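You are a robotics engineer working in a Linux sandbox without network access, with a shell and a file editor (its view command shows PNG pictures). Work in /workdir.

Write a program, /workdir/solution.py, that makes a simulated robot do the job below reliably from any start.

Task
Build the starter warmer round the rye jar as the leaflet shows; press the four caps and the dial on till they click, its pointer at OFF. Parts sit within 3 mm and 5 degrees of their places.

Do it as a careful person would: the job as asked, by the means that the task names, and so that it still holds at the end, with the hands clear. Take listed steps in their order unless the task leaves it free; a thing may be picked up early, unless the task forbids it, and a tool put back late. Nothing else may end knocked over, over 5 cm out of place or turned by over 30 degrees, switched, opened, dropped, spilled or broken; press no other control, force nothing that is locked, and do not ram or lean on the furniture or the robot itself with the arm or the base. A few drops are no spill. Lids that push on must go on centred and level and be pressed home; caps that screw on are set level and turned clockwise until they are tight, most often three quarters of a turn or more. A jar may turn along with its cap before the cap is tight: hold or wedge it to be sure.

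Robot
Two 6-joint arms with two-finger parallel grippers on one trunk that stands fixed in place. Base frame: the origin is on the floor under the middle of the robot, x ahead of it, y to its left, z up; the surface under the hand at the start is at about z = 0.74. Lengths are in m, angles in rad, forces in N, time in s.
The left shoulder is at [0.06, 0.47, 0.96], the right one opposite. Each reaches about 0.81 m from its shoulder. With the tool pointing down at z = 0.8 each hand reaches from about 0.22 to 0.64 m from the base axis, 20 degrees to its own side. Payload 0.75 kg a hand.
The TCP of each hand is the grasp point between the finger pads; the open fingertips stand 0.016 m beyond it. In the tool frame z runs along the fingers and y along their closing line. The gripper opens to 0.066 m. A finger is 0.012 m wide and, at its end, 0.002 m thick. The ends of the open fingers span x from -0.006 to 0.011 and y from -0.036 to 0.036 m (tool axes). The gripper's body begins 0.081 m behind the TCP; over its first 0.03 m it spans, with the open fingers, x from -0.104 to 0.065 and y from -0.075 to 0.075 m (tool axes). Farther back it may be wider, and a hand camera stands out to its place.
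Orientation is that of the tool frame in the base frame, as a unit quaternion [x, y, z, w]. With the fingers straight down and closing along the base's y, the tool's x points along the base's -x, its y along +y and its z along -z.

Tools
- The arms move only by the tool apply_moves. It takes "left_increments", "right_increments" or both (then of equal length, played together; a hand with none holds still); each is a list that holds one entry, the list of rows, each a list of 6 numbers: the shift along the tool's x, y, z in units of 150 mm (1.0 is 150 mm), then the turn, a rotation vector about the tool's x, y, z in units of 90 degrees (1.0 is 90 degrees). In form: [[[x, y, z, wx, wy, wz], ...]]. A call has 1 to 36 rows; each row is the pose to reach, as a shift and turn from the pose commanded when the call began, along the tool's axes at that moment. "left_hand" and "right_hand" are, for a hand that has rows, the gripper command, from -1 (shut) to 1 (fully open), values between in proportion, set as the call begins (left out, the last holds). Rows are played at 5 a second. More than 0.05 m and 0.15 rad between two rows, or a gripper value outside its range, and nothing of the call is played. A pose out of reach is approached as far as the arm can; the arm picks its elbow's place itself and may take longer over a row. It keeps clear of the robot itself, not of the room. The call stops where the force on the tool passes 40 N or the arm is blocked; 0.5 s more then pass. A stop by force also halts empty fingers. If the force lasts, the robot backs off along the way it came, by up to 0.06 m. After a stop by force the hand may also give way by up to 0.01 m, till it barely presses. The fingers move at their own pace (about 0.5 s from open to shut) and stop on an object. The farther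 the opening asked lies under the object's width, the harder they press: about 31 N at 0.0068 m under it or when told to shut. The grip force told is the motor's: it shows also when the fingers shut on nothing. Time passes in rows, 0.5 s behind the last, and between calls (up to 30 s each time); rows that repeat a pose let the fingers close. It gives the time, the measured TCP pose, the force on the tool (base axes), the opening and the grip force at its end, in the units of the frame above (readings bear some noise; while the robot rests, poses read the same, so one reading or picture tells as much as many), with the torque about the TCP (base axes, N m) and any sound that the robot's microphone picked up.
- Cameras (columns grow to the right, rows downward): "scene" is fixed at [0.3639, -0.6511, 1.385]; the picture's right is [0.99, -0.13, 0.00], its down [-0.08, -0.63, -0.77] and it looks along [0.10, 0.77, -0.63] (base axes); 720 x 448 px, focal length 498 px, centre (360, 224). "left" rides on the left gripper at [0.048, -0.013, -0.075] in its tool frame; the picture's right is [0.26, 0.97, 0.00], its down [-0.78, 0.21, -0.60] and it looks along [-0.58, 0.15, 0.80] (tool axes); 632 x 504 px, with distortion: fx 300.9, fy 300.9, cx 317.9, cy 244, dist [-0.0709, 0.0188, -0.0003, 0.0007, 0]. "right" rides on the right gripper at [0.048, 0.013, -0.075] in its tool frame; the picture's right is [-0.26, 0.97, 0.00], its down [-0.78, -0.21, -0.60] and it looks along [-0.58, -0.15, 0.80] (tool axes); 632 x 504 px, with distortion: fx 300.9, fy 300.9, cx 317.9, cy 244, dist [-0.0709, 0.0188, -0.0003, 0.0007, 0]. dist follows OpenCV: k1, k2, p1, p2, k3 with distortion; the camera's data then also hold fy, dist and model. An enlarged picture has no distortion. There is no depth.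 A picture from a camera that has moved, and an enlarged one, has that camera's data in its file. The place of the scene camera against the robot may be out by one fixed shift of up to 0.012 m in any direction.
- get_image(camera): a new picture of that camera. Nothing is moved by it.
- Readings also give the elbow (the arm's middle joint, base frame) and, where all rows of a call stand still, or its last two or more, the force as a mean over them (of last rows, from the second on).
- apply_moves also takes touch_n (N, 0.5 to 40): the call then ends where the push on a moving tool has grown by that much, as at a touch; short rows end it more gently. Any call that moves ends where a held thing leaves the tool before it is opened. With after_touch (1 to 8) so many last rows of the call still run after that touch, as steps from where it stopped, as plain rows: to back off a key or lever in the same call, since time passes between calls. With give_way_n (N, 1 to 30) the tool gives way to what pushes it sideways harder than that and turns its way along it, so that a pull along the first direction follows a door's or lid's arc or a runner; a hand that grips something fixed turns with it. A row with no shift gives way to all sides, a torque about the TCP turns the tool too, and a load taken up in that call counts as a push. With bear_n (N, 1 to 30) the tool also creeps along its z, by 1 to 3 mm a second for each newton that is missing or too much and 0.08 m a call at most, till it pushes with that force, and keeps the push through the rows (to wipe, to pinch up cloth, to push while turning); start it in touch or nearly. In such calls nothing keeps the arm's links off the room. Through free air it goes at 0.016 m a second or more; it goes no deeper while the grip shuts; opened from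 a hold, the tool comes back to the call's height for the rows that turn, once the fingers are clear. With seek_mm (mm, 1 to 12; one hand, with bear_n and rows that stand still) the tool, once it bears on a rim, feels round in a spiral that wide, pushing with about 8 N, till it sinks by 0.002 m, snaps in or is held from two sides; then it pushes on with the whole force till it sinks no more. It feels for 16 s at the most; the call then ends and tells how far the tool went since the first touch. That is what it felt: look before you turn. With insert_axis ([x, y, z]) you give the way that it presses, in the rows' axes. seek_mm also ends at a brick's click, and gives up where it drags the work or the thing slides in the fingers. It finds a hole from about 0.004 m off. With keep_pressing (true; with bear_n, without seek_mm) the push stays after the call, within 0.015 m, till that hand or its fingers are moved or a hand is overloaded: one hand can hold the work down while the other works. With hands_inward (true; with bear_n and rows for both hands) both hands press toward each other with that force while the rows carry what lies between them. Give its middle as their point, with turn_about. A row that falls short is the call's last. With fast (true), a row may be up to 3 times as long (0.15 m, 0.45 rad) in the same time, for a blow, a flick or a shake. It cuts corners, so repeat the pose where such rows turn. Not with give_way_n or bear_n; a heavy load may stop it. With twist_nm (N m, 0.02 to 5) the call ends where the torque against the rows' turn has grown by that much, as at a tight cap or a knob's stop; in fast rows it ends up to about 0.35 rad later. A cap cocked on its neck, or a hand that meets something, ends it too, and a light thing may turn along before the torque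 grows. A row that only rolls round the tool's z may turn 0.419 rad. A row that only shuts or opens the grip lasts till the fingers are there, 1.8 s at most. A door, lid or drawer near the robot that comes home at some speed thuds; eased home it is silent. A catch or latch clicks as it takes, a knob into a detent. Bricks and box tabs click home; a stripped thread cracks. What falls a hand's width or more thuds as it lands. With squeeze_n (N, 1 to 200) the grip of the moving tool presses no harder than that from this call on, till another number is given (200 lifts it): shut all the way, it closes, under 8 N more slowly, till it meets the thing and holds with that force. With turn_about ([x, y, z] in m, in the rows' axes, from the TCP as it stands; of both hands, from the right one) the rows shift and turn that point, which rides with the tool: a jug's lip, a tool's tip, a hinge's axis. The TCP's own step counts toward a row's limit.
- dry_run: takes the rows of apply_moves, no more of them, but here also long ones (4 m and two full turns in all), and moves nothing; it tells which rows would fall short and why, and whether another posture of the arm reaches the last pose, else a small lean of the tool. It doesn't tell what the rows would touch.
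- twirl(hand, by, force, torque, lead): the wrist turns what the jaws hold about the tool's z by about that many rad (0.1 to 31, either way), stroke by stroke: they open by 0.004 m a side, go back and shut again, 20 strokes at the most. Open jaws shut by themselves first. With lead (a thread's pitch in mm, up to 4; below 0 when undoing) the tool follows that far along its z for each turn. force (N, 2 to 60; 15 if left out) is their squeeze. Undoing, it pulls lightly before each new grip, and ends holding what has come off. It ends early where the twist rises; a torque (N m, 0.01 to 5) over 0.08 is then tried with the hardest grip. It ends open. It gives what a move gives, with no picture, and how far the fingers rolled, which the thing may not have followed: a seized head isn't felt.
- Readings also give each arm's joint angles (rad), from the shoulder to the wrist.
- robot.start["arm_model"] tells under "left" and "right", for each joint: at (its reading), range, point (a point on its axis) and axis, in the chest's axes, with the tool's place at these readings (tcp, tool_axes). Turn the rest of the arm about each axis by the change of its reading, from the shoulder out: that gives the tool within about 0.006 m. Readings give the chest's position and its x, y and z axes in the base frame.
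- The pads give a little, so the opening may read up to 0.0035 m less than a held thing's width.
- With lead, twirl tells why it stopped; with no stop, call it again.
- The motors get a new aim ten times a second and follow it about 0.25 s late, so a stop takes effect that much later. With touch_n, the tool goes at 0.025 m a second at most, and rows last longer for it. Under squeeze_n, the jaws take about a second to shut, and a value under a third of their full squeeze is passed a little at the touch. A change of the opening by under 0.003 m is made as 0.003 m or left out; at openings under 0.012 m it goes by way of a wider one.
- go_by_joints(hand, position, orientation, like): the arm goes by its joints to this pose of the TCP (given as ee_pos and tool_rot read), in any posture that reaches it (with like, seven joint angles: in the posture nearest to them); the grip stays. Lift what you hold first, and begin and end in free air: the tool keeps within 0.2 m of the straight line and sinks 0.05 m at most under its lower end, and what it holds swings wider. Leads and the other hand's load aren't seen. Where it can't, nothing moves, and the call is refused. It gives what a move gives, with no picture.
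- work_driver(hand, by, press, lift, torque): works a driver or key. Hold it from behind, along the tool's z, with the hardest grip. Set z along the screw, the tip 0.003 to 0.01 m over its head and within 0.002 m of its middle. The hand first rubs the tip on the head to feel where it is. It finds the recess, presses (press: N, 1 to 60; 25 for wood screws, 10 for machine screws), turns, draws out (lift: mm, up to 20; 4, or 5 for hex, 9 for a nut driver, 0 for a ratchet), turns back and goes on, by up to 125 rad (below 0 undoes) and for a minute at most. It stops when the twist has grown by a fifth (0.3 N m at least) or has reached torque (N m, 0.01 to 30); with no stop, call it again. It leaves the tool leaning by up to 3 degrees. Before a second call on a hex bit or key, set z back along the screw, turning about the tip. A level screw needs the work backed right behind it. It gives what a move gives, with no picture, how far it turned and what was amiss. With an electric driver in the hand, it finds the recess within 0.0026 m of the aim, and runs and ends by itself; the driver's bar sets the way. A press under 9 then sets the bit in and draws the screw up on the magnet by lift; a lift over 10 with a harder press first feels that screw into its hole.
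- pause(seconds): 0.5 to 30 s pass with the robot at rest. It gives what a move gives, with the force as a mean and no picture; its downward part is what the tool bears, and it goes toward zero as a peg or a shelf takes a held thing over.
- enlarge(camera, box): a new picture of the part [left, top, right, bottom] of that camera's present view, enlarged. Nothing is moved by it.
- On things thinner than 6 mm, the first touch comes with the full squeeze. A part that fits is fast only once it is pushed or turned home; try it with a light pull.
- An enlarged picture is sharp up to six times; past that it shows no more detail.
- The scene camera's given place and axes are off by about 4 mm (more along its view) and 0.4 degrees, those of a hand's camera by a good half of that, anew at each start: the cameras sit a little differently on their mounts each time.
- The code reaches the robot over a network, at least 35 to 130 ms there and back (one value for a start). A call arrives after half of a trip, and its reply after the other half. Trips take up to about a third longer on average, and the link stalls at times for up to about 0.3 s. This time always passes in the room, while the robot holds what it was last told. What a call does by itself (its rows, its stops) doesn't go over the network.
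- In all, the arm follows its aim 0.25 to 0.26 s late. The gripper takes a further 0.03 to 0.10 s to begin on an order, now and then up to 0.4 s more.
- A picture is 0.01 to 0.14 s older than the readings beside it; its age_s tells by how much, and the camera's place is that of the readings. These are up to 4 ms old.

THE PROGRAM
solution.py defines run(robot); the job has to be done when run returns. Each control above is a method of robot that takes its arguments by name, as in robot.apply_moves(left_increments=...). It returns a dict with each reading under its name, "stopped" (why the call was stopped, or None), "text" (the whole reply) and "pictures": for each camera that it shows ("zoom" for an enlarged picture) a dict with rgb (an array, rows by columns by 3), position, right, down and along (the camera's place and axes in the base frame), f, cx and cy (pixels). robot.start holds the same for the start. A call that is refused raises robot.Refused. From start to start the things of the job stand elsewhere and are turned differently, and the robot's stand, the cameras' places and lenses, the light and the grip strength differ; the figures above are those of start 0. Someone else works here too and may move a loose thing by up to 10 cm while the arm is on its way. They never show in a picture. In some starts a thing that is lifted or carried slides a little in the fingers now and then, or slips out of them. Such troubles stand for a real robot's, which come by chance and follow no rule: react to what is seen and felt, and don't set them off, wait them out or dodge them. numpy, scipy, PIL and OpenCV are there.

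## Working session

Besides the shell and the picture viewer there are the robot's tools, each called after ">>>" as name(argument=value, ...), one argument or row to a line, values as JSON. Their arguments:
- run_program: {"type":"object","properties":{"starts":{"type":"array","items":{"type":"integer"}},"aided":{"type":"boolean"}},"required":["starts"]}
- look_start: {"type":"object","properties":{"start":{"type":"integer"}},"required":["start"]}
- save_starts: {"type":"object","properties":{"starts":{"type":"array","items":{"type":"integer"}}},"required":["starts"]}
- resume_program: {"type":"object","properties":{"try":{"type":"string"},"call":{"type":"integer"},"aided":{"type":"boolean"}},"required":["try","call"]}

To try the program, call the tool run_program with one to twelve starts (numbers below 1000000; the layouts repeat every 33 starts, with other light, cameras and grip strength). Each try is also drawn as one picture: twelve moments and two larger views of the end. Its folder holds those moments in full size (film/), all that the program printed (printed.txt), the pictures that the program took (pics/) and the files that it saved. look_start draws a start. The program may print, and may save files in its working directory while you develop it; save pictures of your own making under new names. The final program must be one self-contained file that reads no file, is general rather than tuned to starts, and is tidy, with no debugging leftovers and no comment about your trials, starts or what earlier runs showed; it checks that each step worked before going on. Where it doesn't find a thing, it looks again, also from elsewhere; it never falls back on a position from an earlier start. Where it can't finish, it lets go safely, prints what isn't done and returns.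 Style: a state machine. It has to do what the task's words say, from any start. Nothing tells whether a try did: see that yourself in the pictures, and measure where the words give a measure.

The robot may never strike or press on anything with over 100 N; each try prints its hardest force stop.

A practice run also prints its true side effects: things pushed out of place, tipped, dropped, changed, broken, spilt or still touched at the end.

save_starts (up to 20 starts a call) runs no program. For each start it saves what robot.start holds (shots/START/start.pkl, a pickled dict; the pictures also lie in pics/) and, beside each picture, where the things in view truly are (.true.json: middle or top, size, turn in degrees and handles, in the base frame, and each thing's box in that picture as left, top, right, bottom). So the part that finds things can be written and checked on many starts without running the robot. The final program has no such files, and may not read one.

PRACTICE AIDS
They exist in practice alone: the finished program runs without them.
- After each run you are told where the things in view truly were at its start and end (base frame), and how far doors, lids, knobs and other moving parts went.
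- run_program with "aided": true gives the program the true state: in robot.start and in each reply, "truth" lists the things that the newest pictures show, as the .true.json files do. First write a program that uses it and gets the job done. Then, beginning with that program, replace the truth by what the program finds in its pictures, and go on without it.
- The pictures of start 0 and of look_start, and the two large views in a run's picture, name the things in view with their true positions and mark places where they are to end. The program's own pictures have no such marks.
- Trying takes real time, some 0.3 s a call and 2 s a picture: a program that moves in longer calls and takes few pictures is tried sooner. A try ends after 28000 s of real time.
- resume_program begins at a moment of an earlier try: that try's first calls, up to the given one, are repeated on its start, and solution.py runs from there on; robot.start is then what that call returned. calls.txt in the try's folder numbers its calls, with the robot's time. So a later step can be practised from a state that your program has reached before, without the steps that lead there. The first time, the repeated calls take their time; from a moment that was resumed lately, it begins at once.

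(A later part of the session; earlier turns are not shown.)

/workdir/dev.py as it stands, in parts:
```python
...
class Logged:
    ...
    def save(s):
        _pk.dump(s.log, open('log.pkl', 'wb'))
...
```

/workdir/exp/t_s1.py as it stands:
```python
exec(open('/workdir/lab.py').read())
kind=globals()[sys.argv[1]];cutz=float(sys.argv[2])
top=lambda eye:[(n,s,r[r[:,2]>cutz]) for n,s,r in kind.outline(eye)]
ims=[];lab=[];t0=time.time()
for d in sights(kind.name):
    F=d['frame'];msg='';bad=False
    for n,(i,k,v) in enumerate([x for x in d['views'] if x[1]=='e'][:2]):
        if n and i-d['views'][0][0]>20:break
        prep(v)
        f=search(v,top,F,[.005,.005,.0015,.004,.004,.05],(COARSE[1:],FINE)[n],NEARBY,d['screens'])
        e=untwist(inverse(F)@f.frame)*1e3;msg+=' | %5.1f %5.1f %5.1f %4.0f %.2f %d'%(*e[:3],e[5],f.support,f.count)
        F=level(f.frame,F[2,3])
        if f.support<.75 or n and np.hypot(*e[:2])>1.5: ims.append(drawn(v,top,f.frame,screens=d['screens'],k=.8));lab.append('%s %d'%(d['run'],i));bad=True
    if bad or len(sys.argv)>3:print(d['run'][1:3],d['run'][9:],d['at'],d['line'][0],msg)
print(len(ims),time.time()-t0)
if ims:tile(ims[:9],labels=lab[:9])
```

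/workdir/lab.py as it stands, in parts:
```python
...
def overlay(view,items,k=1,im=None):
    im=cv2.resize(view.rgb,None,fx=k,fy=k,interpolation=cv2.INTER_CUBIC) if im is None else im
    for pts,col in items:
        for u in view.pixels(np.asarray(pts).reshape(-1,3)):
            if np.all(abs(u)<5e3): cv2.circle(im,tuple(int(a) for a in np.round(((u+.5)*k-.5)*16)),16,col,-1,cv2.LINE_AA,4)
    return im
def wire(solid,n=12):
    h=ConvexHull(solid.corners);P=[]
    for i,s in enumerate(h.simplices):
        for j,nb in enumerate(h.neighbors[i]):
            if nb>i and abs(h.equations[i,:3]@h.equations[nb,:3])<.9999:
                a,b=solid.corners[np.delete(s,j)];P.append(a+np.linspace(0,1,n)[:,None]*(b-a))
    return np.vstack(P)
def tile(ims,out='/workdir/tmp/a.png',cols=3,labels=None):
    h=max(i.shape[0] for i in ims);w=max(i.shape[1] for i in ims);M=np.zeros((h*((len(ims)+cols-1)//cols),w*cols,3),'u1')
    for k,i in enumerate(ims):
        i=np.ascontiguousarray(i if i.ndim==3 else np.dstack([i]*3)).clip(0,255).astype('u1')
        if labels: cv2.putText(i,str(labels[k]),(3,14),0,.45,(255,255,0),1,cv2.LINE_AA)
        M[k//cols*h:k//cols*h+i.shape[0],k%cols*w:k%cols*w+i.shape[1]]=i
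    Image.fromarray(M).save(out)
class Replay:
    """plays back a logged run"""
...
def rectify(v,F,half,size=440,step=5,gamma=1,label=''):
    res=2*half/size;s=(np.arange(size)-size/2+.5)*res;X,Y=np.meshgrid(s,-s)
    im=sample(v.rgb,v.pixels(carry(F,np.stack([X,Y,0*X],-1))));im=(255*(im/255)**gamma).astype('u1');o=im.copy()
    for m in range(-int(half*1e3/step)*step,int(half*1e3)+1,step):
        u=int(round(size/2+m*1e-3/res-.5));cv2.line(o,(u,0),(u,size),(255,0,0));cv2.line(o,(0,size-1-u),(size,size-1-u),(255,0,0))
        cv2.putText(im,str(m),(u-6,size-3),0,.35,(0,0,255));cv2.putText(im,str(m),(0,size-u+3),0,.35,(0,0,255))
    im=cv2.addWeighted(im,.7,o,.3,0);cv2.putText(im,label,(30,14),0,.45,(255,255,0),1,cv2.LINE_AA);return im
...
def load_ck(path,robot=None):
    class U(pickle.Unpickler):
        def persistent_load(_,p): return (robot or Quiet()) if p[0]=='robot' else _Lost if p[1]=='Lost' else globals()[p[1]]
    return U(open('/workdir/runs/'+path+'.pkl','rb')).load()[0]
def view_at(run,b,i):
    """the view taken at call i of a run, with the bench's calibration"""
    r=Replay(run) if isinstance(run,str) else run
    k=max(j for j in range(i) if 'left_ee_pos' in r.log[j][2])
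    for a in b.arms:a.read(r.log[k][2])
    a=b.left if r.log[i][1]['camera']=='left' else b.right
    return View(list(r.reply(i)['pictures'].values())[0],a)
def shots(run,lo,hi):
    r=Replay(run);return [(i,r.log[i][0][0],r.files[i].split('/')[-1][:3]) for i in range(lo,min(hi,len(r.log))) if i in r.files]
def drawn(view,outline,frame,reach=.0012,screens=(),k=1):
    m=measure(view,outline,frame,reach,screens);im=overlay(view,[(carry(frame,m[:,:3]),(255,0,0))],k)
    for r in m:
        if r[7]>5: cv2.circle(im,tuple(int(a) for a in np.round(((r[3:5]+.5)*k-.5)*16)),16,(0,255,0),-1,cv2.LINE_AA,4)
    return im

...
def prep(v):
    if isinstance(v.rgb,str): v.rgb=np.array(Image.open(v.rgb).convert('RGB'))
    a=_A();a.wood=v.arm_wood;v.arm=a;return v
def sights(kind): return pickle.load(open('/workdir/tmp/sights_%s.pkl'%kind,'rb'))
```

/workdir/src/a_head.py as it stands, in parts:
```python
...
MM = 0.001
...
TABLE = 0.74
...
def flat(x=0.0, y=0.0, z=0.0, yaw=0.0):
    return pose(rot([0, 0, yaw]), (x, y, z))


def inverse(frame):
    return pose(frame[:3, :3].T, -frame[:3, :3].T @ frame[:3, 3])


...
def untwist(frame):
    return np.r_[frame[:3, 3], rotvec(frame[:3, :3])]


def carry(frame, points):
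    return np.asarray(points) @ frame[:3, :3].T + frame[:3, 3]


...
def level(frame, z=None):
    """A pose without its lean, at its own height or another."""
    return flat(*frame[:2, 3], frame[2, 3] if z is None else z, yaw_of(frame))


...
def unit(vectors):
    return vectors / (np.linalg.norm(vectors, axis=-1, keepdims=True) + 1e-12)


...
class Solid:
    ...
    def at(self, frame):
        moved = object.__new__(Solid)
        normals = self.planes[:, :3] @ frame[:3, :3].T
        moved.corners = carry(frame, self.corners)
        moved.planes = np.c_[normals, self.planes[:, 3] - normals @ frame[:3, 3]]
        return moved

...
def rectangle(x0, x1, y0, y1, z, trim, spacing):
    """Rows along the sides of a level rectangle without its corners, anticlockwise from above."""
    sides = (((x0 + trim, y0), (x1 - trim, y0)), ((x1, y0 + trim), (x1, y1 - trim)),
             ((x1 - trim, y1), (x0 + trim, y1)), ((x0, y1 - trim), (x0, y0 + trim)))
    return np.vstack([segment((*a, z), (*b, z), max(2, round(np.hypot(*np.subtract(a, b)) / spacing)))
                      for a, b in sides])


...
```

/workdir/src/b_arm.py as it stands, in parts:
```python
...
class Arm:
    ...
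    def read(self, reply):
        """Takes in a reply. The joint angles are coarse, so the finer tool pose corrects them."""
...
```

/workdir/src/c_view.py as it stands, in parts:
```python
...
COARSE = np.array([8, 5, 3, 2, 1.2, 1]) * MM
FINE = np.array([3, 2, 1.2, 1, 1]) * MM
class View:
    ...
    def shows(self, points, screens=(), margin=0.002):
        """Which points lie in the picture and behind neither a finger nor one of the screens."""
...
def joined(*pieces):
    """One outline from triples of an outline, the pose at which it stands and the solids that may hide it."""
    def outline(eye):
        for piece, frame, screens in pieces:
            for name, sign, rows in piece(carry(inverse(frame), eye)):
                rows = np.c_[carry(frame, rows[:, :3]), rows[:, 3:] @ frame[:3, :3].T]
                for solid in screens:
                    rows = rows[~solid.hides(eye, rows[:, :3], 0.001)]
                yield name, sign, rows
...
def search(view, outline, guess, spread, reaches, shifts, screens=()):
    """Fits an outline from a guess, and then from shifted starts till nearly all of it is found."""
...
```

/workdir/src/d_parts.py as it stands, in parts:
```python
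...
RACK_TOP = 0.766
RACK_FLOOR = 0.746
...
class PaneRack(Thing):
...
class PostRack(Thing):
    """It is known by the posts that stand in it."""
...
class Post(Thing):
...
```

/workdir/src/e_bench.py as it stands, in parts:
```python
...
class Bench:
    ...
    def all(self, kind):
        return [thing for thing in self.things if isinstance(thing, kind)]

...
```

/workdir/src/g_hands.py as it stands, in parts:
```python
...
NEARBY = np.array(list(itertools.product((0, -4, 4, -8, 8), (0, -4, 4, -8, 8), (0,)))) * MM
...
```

```bash
cd /workdir && python3 exp/t_s1.py Post 0.06; cat > exp/t_s2.py <<'EOF'
exec(open('/workdir/lab.py').read())
kind=Pane
top=lambda eye:[(n,s,r[r[:,2]>.085]) for n,s,r in kind.outline(eye)]
ims=[];lab=[];t0=time.time()
for d in sights(kind.name):
    R=d['carrier'];y=PaneRack.slots[abs(PaneRack.slots-(inverse(R)@d['frame'])[1,3]).argmin()];msg='';bad=False
    for n,(i,k,v) in enumerate([x for x in d['views'] if x[1]=='e'][:2]):
        if n and i-d['views'][0][0]>20:break
        prep(v)
        g=search(v,PaneRack.outline,R,[.005,.005,.0015,.004,.004,.05],COARSE[1:],NEARBY)
        e=untwist(inverse(R)@g.frame)*1e3;msg+=' | %5.1f %5.1f %4.0f %.2f %3d'%(*e[:2],e[5],g.support,g.count);R=level(g.frame,R[2,3])
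        F=g.frame@flat(0,y,RACK_FLOOR-TABLE)
        f=search(v,top,F,[.001,.004,.0015,.004,.004,.02],FINE,[F[:3,1]*s*MM for s in (0,-3,3,-6,6)],d['screens'])
        e=untwist(inverse(F)@f.frame)*1e3;msg+=' > %5.1f %5.1f %5.1f %4.0f %.2f'%(*e[:3],e[5],f.support)
        if f.support<.75 or g.support<.5: ims.append(drawn(v,joined((top,inverse(g.frame)@f.frame,()),(PaneRack.outline,np.eye(4),())),g.frame,k=.8));lab.append('%s %d'%(d['run'],i));bad=True
    print(d['run'][1:3],d['run'][9:],d['at'],d['line'][0],msg)
print(len(ims),time.time()-t0)
if ims:tile(ims[:9],labels=lab[:9])
EOF
python3 exp/t_s2.py
```

```text
26 3 395 p  |  -0.4   1.9   2.6   52 0.92 44 |   0.6  -1.9  -0.6  -37 0.96 46
26 6 371 p  |  -0.1   2.7   2.9   38 0.90 44 |   0.8  -3.5  -1.3  -38 0.88 42
26 6 388 p  |  -1.4   3.9   2.5   22 0.94 46 |   0.9  -2.6  -1.0  -38 0.83 40
26 6 424 p  |  -0.0   2.9   2.4   63 0.83 40 |   0.6  -2.6  -1.8  -50 0.94 45
26 6 456 p  |   0.2   4.4   3.4   46 0.86 42 |   0.5  -3.3  -1.5  -38 0.88 43
5 8.817516326904297
24 0 356 p  |   0.0  -0.8    1 0.71  84 >   0.5  -0.2  -0.6   -2 0.88 |  -0.1  -0.1    1 0.62  73 >   0.4  -0.5  -0.4   -0 0.89
24 0 419 p  |   0.1   0.2    2 0.64 101 >   0.4  -0.3  -0.7   -0 0.91 |   0.0   0.1   -1 0.54  66 >   0.3  -0.5  -0.3    3 0.89
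24 0 482 p  |   0.6   1.6    0 0.58  77 >   0.4  -0.4  -0.6   -0 0.90 |   0.5   1.2   -0 0.64  66 >   0.3  -1.0  -0.2    2 0.89
24 0 544 p  |   1.2   0.8    1 0.81  91 >  -0.5   0.0  -0.8   -1 0.90 |   0.1   0.0    0 0.84  92 >  -0.7   0.1  -0.3    3 0.91
24 1 56 d  |  -0.1  -1.1    2 0.71  80 >   0.5  -0.2  -0.8    2 0.96 |   0.1  -0.1    2 0.66  75 >   0.4  -0.2  -0.1    1 0.91
24 2 56 d  |  -0.7  -0.8    4 0.64  79 >   0.4  -0.5  -1.2    2 0.96 |  -0.1   0.4   -1 0.61  70 >   0.5  -0.6  -0.7    4 0.98
24 2 419 p  |  -5.6  -0.2  -28 0.74  88 >   0.5  -0.2  -0.4    4 0.94 |   0.2  -0.0   -1 0.66  73 >   0.7  -0.4  -0.5    5 0.78
24 2 476 p  |  -3.4  -0.1  -37 0.65 105 >  -1.0  -0.5  -0.7    2 1.00 |  -0.7   0.0    1 0.63  79 >  -0.4  -0.7  -0.6    3 1.00
24 2 497 p  |  -1.2  -0.3   -3 0.67 107 >  -0.4  -0.5  -1.1    1 1.00 |  -0.1   0.1   -1 0.62  78 >  -0.4  -0.6  -0.6    3 1.00
24 2 553 p  |  -0.7  -0.9   -8 0.65  95 >  -0.7  -0.6  -0.7    5 1.00 |  -0.6   0.3    6 0.75  80 >  -0.5  -0.9  -0.8    3 1.00
24 2 575 p  |  -2.5  -1.3   15 0.61  89 >  -0.3  -0.8  -0.7    5 1.00 |  -0.3   0.1    5 0.68  72 >  -0.4  -1.0  -0.9    2 1.00
24 2 629 p  |  -1.8  -1.8   21 0.80  96 >   0.2   0.0  -0.7   -7 0.70
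24 2 637 p  |  -0.2  -1.2    6 0.82 101 >   0.2   0.1  -0.8   -7 0.76 |   0.4   0.1    0 0.81  92 >   0.3   0.4  -1.2   -5 0.87
24 4 56 d  |   0.3   0.3   -1 0.72  83 >   0.5  -0.4  -0.8    1 0.92 |   0.1  -0.4    0 0.63  71 >   0.5  -0.5  -0.7    4 0.95
24 4 493 p  |  -3.3   0.2  -23 0.72  86 >   0.7  -0.2  -0.4    3 0.85 |   0.3   0.2    1 0.64  68 >   1.2  -0.3  -0.4    3 0.82
24 4 551 p  |  -1.5   1.8  -31 0.69 107 >   1.0  -0.7  -0.6    1 0.91 |   0.4  -0.2    1 0.60  75 >   1.0  -0.7  -0.5    2 0.87
24 4 611 p  |  -1.1   1.6  -33 0.61  77 >   0.9  -0.7  -0.6    1 0.90 |   0.2  -0.3    1 0.67  66 >   0.9  -0.9  -0.4    2 0.89
24 4 672 p  |   0.0   0.8  -31 0.83  90 >  -0.5  -0.1  -0.5   -1 0.89 |   0.1   0.3   -1 0.87  91 >  -0.4   0.2  -0.8    1 0.89
24 5 75 d  |  -0.3  -0.8    0 0.70  88 >   0.6  -0.2  -0.5    2 0.92 |   0.0  -0.2    0 0.63  73 >   0.3  -0.4  -0.6    3 0.89
24 5 547 p  |  -0.3   0.5  -61 0.74  89 >   0.7   0.1  -0.2    1 0.85 |   0.1   0.2    1 0.63  72 >   0.8  -0.0  -0.3    1 0.83
24 9 56 d  |  -0.1  -1.2    2 0.71  83 >   0.2  -0.1  -0.6    1 0.96 |  -0.0  -0.1    1 0.61  71 >   0.3  -0.3  -0.4    2 0.91
24 9 75 d  |  -3.9  -1.4  -27 0.70 112 >   1.0  -0.5  -0.3    1 0.96 |  -0.1  -0.2    1 0.63  85 >   0.8  -0.9  -0.5    3 0.95
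24 9 550 p  |  -3.9  -1.6  -43 0.58  70 >   0.4   5.9   0.2   -1 0.96
24 9 558 p  |  -0.7  -0.4   -4 0.60  71 >   0.4   5.8   0.2   -1 0.86
24 9 566 p  |  -0.9   0.7   -6 0.66  78 >   0.5   5.9   0.2   -3 0.62
24 9 574 p  |  -0.9   0.6   -6 0.65  78 >   0.4   5.7   0.7    4 0.86
26 1 56 d  |  -0.8  -0.3    3 0.71  83 >   0.6  -0.1  -0.4    0 0.86 |   0.2   0.1    1 0.66  75 >   0.6  -0.1   0.1    2 0.98
26 1 517 p  |  -3.7   0.3  -18 0.75  91 >   0.3  -0.0   0.2    5 0.85 |  -0.0  -0.0    1 0.66  71 >   0.1  -0.1   0.3    4 0.82
26 1 572 p  |  -3.9   0.4  -21 0.74 112 >   0.3  -0.3  -0.0   -1 0.93 |   0.3   0.2   -0 0.77  95 >   0.2   0.4  -0.5    7 0.56
26 1 587 p  |  -3.6   0.4  -21 0.75 113 >   0.3  -0.1  -0.1   -1 0.94 |  -0.1  -0.2    1 0.66  84 >   0.3  -0.1   0.1   -1 0.93
26 1 645 p  |  -2.5  -0.5  -22 0.87 102 >  -1.0  -0.0   0.1   -3 0.85 |  -0.2   0.2    1 0.86  94 >   0.5  -0.1  -0.4   -7 0.81
26 1 701 p  |  -3.9  -0.3  -25 0.70  90 >   0.2  -0.2  -0.1   -0 0.90 |   0.2  -0.4   -0 0.76  81 >   0.2  -0.2   0.1    1 0.98
26 3 56 d  |  -0.1  -0.8   -0 0.77  93 >   0.3  -0.1  -0.8    2 0.96 |   0.3  -0.0    1 0.64  74 >   0.3  -0.4  -1.0    2 0.89
26 3 492 p  |  -1.7  -0.6   -9 0.74  90 >   0.2  -0.1  -0.7    4 0.87 |   0.6   0.0    2 0.65  71 >   1.1  -0.4  -0.5    6 0.82
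26 3 550 p  |  -0.4   0.1   -9 0.69 116 >   0.3  -0.7  -1.1    1 0.98 |  -0.5  -1.2   -2 0.62  80 >   0.4   1.9  -0.9    4 0.97
26 3 564 p  |  -0.4   0.2  -10 0.80 129 >   0.4   6.4  -0.7   -2 0.69 |   0.0  -0.3   -0 0.64  86 >   0.2   4.3  -1.0    3 1.00
26 3 579 p  |  -0.5  -0.3   -9 0.64 107 >   0.6   4.6  -0.9    1 0.94
26 3 587 p  |  -0.6  -0.9   -1 0.73 117 >   0.5   4.7  -1.2   -0 0.96 |   0.3   0.0    0 0.58  76 >   0.3   4.4  -1.3    2 0.98
26 3 654 p  |  -0.4   5.2    1 0.59  80 >   0.4   2.7  -0.8    4 0.62 |   0.5  -0.0    1 0.74  75 >   0.6   3.8  -1.2   -2 0.85
26 3 677 p  |  -0.9  -0.7    1 0.55  77 >   0.7   3.9  -0.9   -1 0.85 |   0.1  -0.3    0 0.73  74 >   0.7   3.8  -1.2   -1 0.84
26 5 74 d  |   0.2  -0.9    0 0.76  95 >   0.6  -0.2  -0.6    3 0.92 |   0.1   0.2    1 0.65  75 >   0.5  -0.4  -0.4    3 0.95
26 5 579 p  |  -2.0   0.4  -15 0.76  87 >   0.8  -0.0   0.0    2 0.87 |  -0.3  -0.5    1 0.65  70 >   0.8  -5.8  -0.1   -7 0.82
26 5 603 p  |  -1.7   0.2    9 0.75  89 >   0.6  -5.8  -0.1   -3 0.84
26 6 529 p  |   0.6  -0.2   -4 0.67  84 >   1.0   0.0  -0.3   -1 0.93 |  -0.1  -0.0    1 0.64  68 >   0.5  -0.3  -0.5    1 0.84
26 6 549 p  |  -0.5   0.5    0 0.64  78 >   0.4  -0.1  -0.7   -2 0.90 |  -0.1  -0.0    1 0.61  69 >   0.4  -1.9  -0.7   -1 0.88
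26 6 570 p  |   0.1   1.0   -7 0.66  81 >   0.4   3.4   0.7   -0 0.96 |   0.1  -0.1    1 0.61  68 >   0.6   3.4  -0.4   -1 0.80
26 6 594 p  |  -0.9   1.3    2 0.62  76 >   0.5   3.5  -0.4   -2 0.77
26 7 83 d  |   0.2  -0.1   -0 0.56  84 >   0.3  -0.1  -1.0   -2 1.00 |   0.4  -0.3   -0 0.51  67 >   0.4  -0.3  -0.0    5 0.86
26 7 146 d  |  -0.5  -0.7  -11 0.63  76 >  -0.2  -0.5  -0.5   -2 0.88 |  -0.2  -0.2    0 0.60  67 >  -0.4  -0.6  -0.3   -2 0.72
26 9 56 d  |  -0.0  -1.5    2 0.65  77 >   0.3  -0.1  -0.6    0 0.94 |   0.2   0.0    0 0.59  70 >   0.5  -0.2  -0.4    2 0.93
26 9 73 d  |  -2.6   1.2  -25 0.64  81 >  -0.2  -0.1  -0.3    7 0.86 |   0.2  -0.3   -0 0.61  71 >  -0.3  -0.1  -0.1    4 0.68
26 9 667 p  |  -0.1   1.5  -37 0.65  79 >  -0.2  -0.2  -0.4    7 0.88 |   0.5  -0.1    1 0.62  70 >  -0.3  -0.5  -0.5    8 0.89
26 9 727 p  |   1.5   1.3  -36 0.65 116 >  -0.4  -0.7  -0.0   -1 1.00 |  -1.6  -0.9    2 0.56  76 >   0.9  -0.9  -0.3    1 1.00
26 9 784 p  |   1.5   2.6  -38 0.76 116 >  -0.2  -0.2  -0.6    0 0.90 |  -0.2  -0.0   -1 0.78  99 >  -0.2  -0.0  -0.5    2 1.00
26 9 845 p  |   1.4   3.3  -37 0.90 101 >   0.3   0.0  -0.9   -6 0.70 |  -0.1   0.3    0 0.90 103 >   0.1  -0.0  -0.7   -3 0.80
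8 45.38215231895447
```

```bash
cd /workdir && python3 exp/t_s1.py Post -1; python3 - <<'EOF'
exec(open('/workdir/lab.py').read())
ims=[];lab=[]
for d in sights('post'):
    if (d['run'][-1],d['at']) in (('6',371),('6',456),('3',395)):
        F=d['frame']
        for n,(i,k,v) in enumerate([x for x in d['views'] if x[1]=='e'][:2]):
            prep(v);f=search(v,Post.outline,F,[.005,.005,.0015,.004,.004,.05],(COARSE[1:],FINE)[n],NEARBY,d['screens'])
            im=drawn(v,Post.outline,f.frame,screens=d['screens'],k=.8)
            ims.append(overlay(v,[(wire(PostRack.solids[0].at(d['carrier']),30),(0,0,255))],.8,im));lab.append('%s %d'%(d['run'],i));F=level(f.frame,F[2,3])
tile(ims,labels=lab)
EOF
```

```text
24 0 280 p  |  -0.2   2.2   0.4   17 0.64 47 |  -0.0  -0.9  -1.0   -9 0.88 63
26 3 395 p  |  -0.3   1.7   2.3   56 0.84 63 |   0.5  -1.8  -0.7  -40 0.96 69
26 5 464 p  |  -0.6   2.5  -1.0   -1 0.71 52 |   0.2  -0.1  -0.9    1 0.88 63
26 6 371 p  |   0.0   2.8   2.9   39 0.73 55 |   0.8  -3.7  -1.6  -33 0.83 57
26 6 388 p  |  -1.3   4.0   2.4   23 0.77 58 |   0.8  -2.9  -1.0  -40 0.77 55
6 30.147313117980957
```

View /workdir/tmp/a.png

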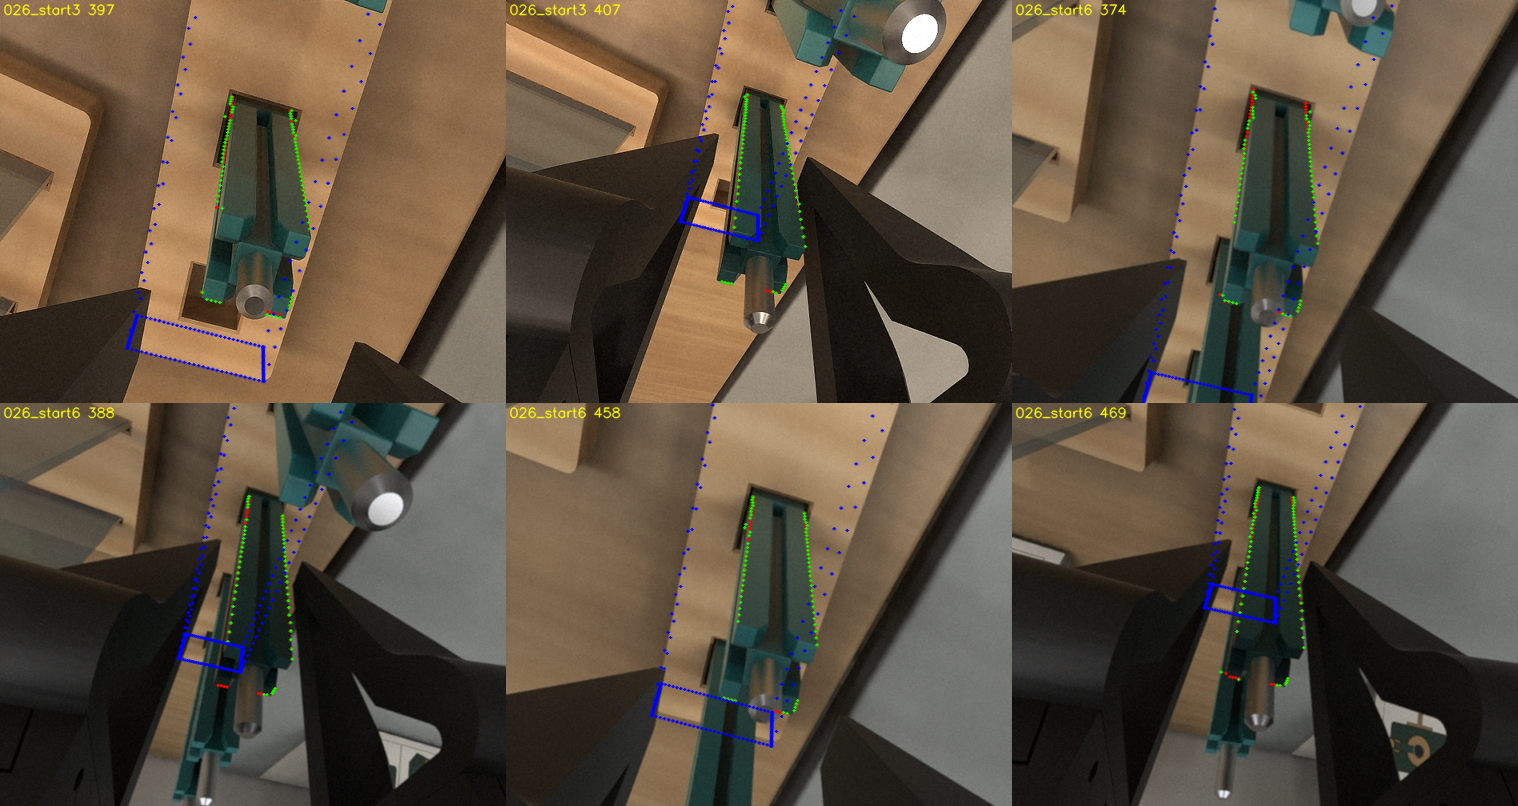

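```bash
cd /workdir && python3 - <<'EOF'
exec(open('/workdir/lab.py').read())
ims=[];lab=[]
for run in ('026_start1','026_start9','024_start0'):
    r=Replay(run);import os
    L=open(r.dir+'/trace.txt').read().split('\n');k=[i for i,l in enumerate(L) if l.startswith('pick pane')][0];at=int(re.match(r'@(\d+)',L[k-1])[1])
    job,_=load_ck(f'{run}/ck_{at}');b=job.bench;R=b.all(PostRack)[0].frame@flat(z=RACK_TOP-TABLE)
    best=None
    for i,kk,_ in shots(run,at,at+400):
        v=view_at(r,b,i);n=v.shows(carry(R,rectangle(-.03,.03,-.105,.105,0,0,.01)[:,:3])).mean()
        sc=n+.3*unit(v.eye-R[:3,3])[2]
        if best is None or sc>best[0]:best=sc,v,i
    print(run,best[0],best[2]);ims.append(rectify(best[1],R,.115,size=690,step=10)[:,230:460])
D=sights('post')
for d in (D[0],D[21],D[30],D[41]):
    v=prep(d['views'][0][2]);y=PostRack.slots[abs(PostRack.slots-(inverse(d['carrier'])@d['frame'])[1,3]).argmin()]
    ims.append(rectify(v,d['carrier']@flat(0,y,RACK_TOP-TABLE),.035,size=345,step=5))
M=np.hstack(ims[:3]+[np.vstack(ims[3:5]),np.vstack(ims[5:7])]);Image.fromarray(M).save('tmp/a.png')
EOF
```

```text
026_start1 0.3958790222587729 714
026_start9 0.4556706281373269 866
024_start0 0.3599729863104849 565
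```

View /workdir/tmp/a.png

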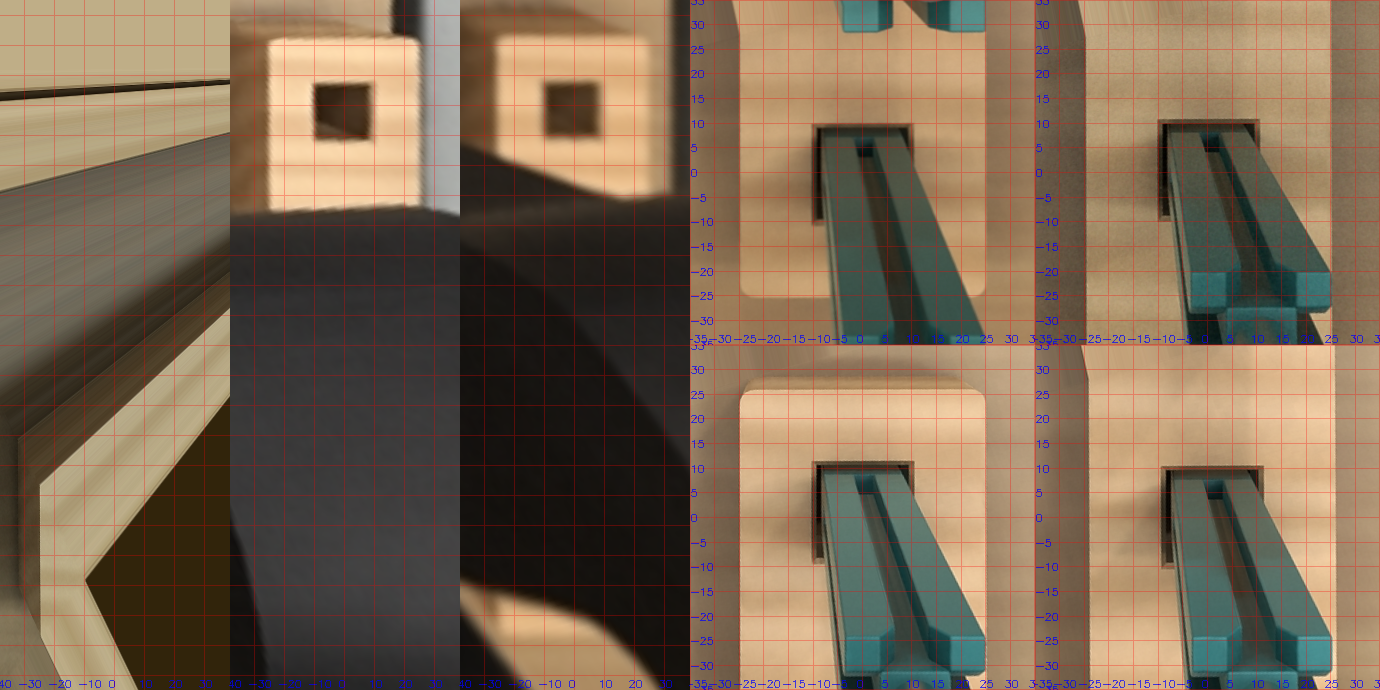

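```bash
cd /workdir && grep -B5 -m2 "in the way of the fingers" runs/026_start7/trace.txt | cut -c1-330; echo; grep -B7 -A12 -m1 "in the way of the fingers" runs/026_start9/trace.txt | cut -c1-330; echo; grep -B5 -A8 -m1 "cannot reach" runs/026_start7/trace.txt | cut -c1-330
```

```text
   hold [-0.3  0.1 -0.2 -0.2 -0.3  0.1] 1.0 11
@227 321s arrange
drag base left tilt -10 [0.48  0.058] -> [0.401 0.007] -8
   glide 0.0,0.2,9/3 -0.0,0.3,8/3 -0.0,0.9,5/2 0.3,0.6,4/2 1.5,-0.8,3/2 1.3,-0.5,3/1 0.1,0.8,0/2
   sight base [-0.1 -0.1 -0.1  0.8  0.  -0.5] 1.0 59
Setback: the base is in the way of the fingers.
@240 338s recover
@244 346s arrange
drag base left tilt -10 [0.48  0.058] -> [0.4   0.007] -8
   glide 1.1,2.3,12/2 0.5,1.4,10/2 -0.5,0.9,8/1 -0.7,1.1,7/1 0.1,-0.5,8/2 0.2,-0.9,7/2 0.8,-1.3,6/2 0.8,-0.9,4/1 1.1,-0.8,4/11
   sight base [ 0.   0.7 -0.1  1.5  0.5 -0.1] 1.0 64
Setback: the base is in the way of the fingers.

   sight cap [ 0.   0.1 -2.3  0.3 -0.1  2.4] 0.85 51
   grip [ 0.4 -0.2  1.1 -4.9  7.7  2.6] 16.8
   hold [-0.5 -0.4  0.7  0.7 -1.1  0. ] 1.0 13
@290 398s arrange
drag base left tilt -0 [0.393 0.096] -> [0.336 0.057] 39
   glide 0.4,2.4,10/2 0.7,1.7,8/2 0.2,1.0,6/3 0.6,1.0,6/1 0.6,0.9,5/1 -0.3,-1.5,5/1 -0.1,-0.2,5/2 -0.0,0.1,3/2 0.9,0.6,2/2 1.0,0.8,-0/2
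   sight base [-0.4  0.4 -0.5  0.  -0.4  2.9] 0.98 42
Setback: the base is in the way of the fingers.
@301 414s recover
@305 419s arrange
drag base left tilt -0 [0.392 0.096] -> [0.348 0.048] 34
   glide 0.4,-1.2,12/2 0.3,-1.0,9/2 -0.9,0.1,8/1 -1.2,0.5,7/1 -1.5,0.7,7/3 -1.3,0.5,7/10
   sight base [ 0.2  0.7 -0.1 -0.1 -0.3  4.1] 0.96 50
   glide -0.0,-0.2,13/1 -0.1,-0.0,11/2 0.4,-0.5,10/2 0.2,0.0,7/2 0.3,-0.4,5/2 0.6,-0.3,3/2 1.0,-0.8,2/1 0.6,-0.3,-0/4
   sight base [-0.2  0.2 -0.7 -0.4 -0.2  0.3] 1.0 30
   grip [-0.9 -0.1 -0.3  1.1  3.2 -1.6] 9.700000000000001
   drag [  0.7   4.7   0.    0.    0.  -27.8] 0.9 [ 8.1 -1.3 -0.7] 9.700000000000001
   drag [ 1.4  7.1  0.   0.   0.  -9.6] 0.95 [ 6.2  0.6 -0.4] 9.700000000000001
   drag [ 2.6  7.7  0.   0.   0.  -1.1] 1.0 [6.6 1.3 0.1] 9.700000000000001
   drag [ 3.3  7.4  0.   0.   0.  10. ] 1.0 [3.9 3.2 2.5] 9.700000000000001

   sight pane [ 0.1 -1.  -1.  -6.5 -0.8  5.4] 0.8 49
   grip [-0.1 -1.2  1.7 -3.8 -1.1  5. ] 1.9
@103 178s arrange
pick dial left tilt 40 cost 6.2 [0.685 0.158] -> [ 0.3   -0.012] -60
   sight dial [  -0.5   -0.5    0.     0.2    1.  -134.5] 0.96 92
Setback: the left arm cannot reach [0.683 0.163 0.761].
@107 186s recover
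@109 189s arrange
pick dial left tilt 35 cost 5.6 [0.685 0.158] -> [0.316 0.276] -75
   sight dial [ -0.   -0.1   0.1  -0.4  -0.6 -19.5] 0.98 94
   glide -2.6,4.9,13/2 -1.2,2.2,12/2 0.9,0.8,12/2 0.1,0.1,11/1 0.4,-0.4,10/2 -0.6,-0.4,4/2 -0.4,-0.2,3/2 -0.9,-0.2,1/2 -0.7,-0.5,1/2 -0.2,-0.5,-2/2
   sight dial [ -0.2   0.4  -0.3  -1.1   0.  -27.6] 0.97 93
   grip [  0.9  -0.6   0.8 -30.4 -34.4 -16.1] 25.5
   hold [ 0.  -0.   0.9  1.3  3.7 -3. ] 1.0 50
```

```bash
cd /workdir && wc -l src/*.py && cat build.py
```

```text
   202 src/a_head.py
   273 src/b_arm.py
   274 src/c_view.py
   345 src/d_parts.py
   292 src/e_bench.py
   299 src/f_plan.py
   190 src/g_hands.py
   229 src/h_job.py
  2104 total
import sys,glob
src=''.join(open(f).read() for f in sorted(glob.glob('/workdir/src/*.py')))
if sys.argv[1]!='final':
    src+=open('/workdir/dev.py').read()+'\n'+open(sys.argv[1]).read()
open('/workdir/solution.py','w').write(src)
compile(src,'solution.py','exec'); print(len(src.split('\n')),'lines')
```

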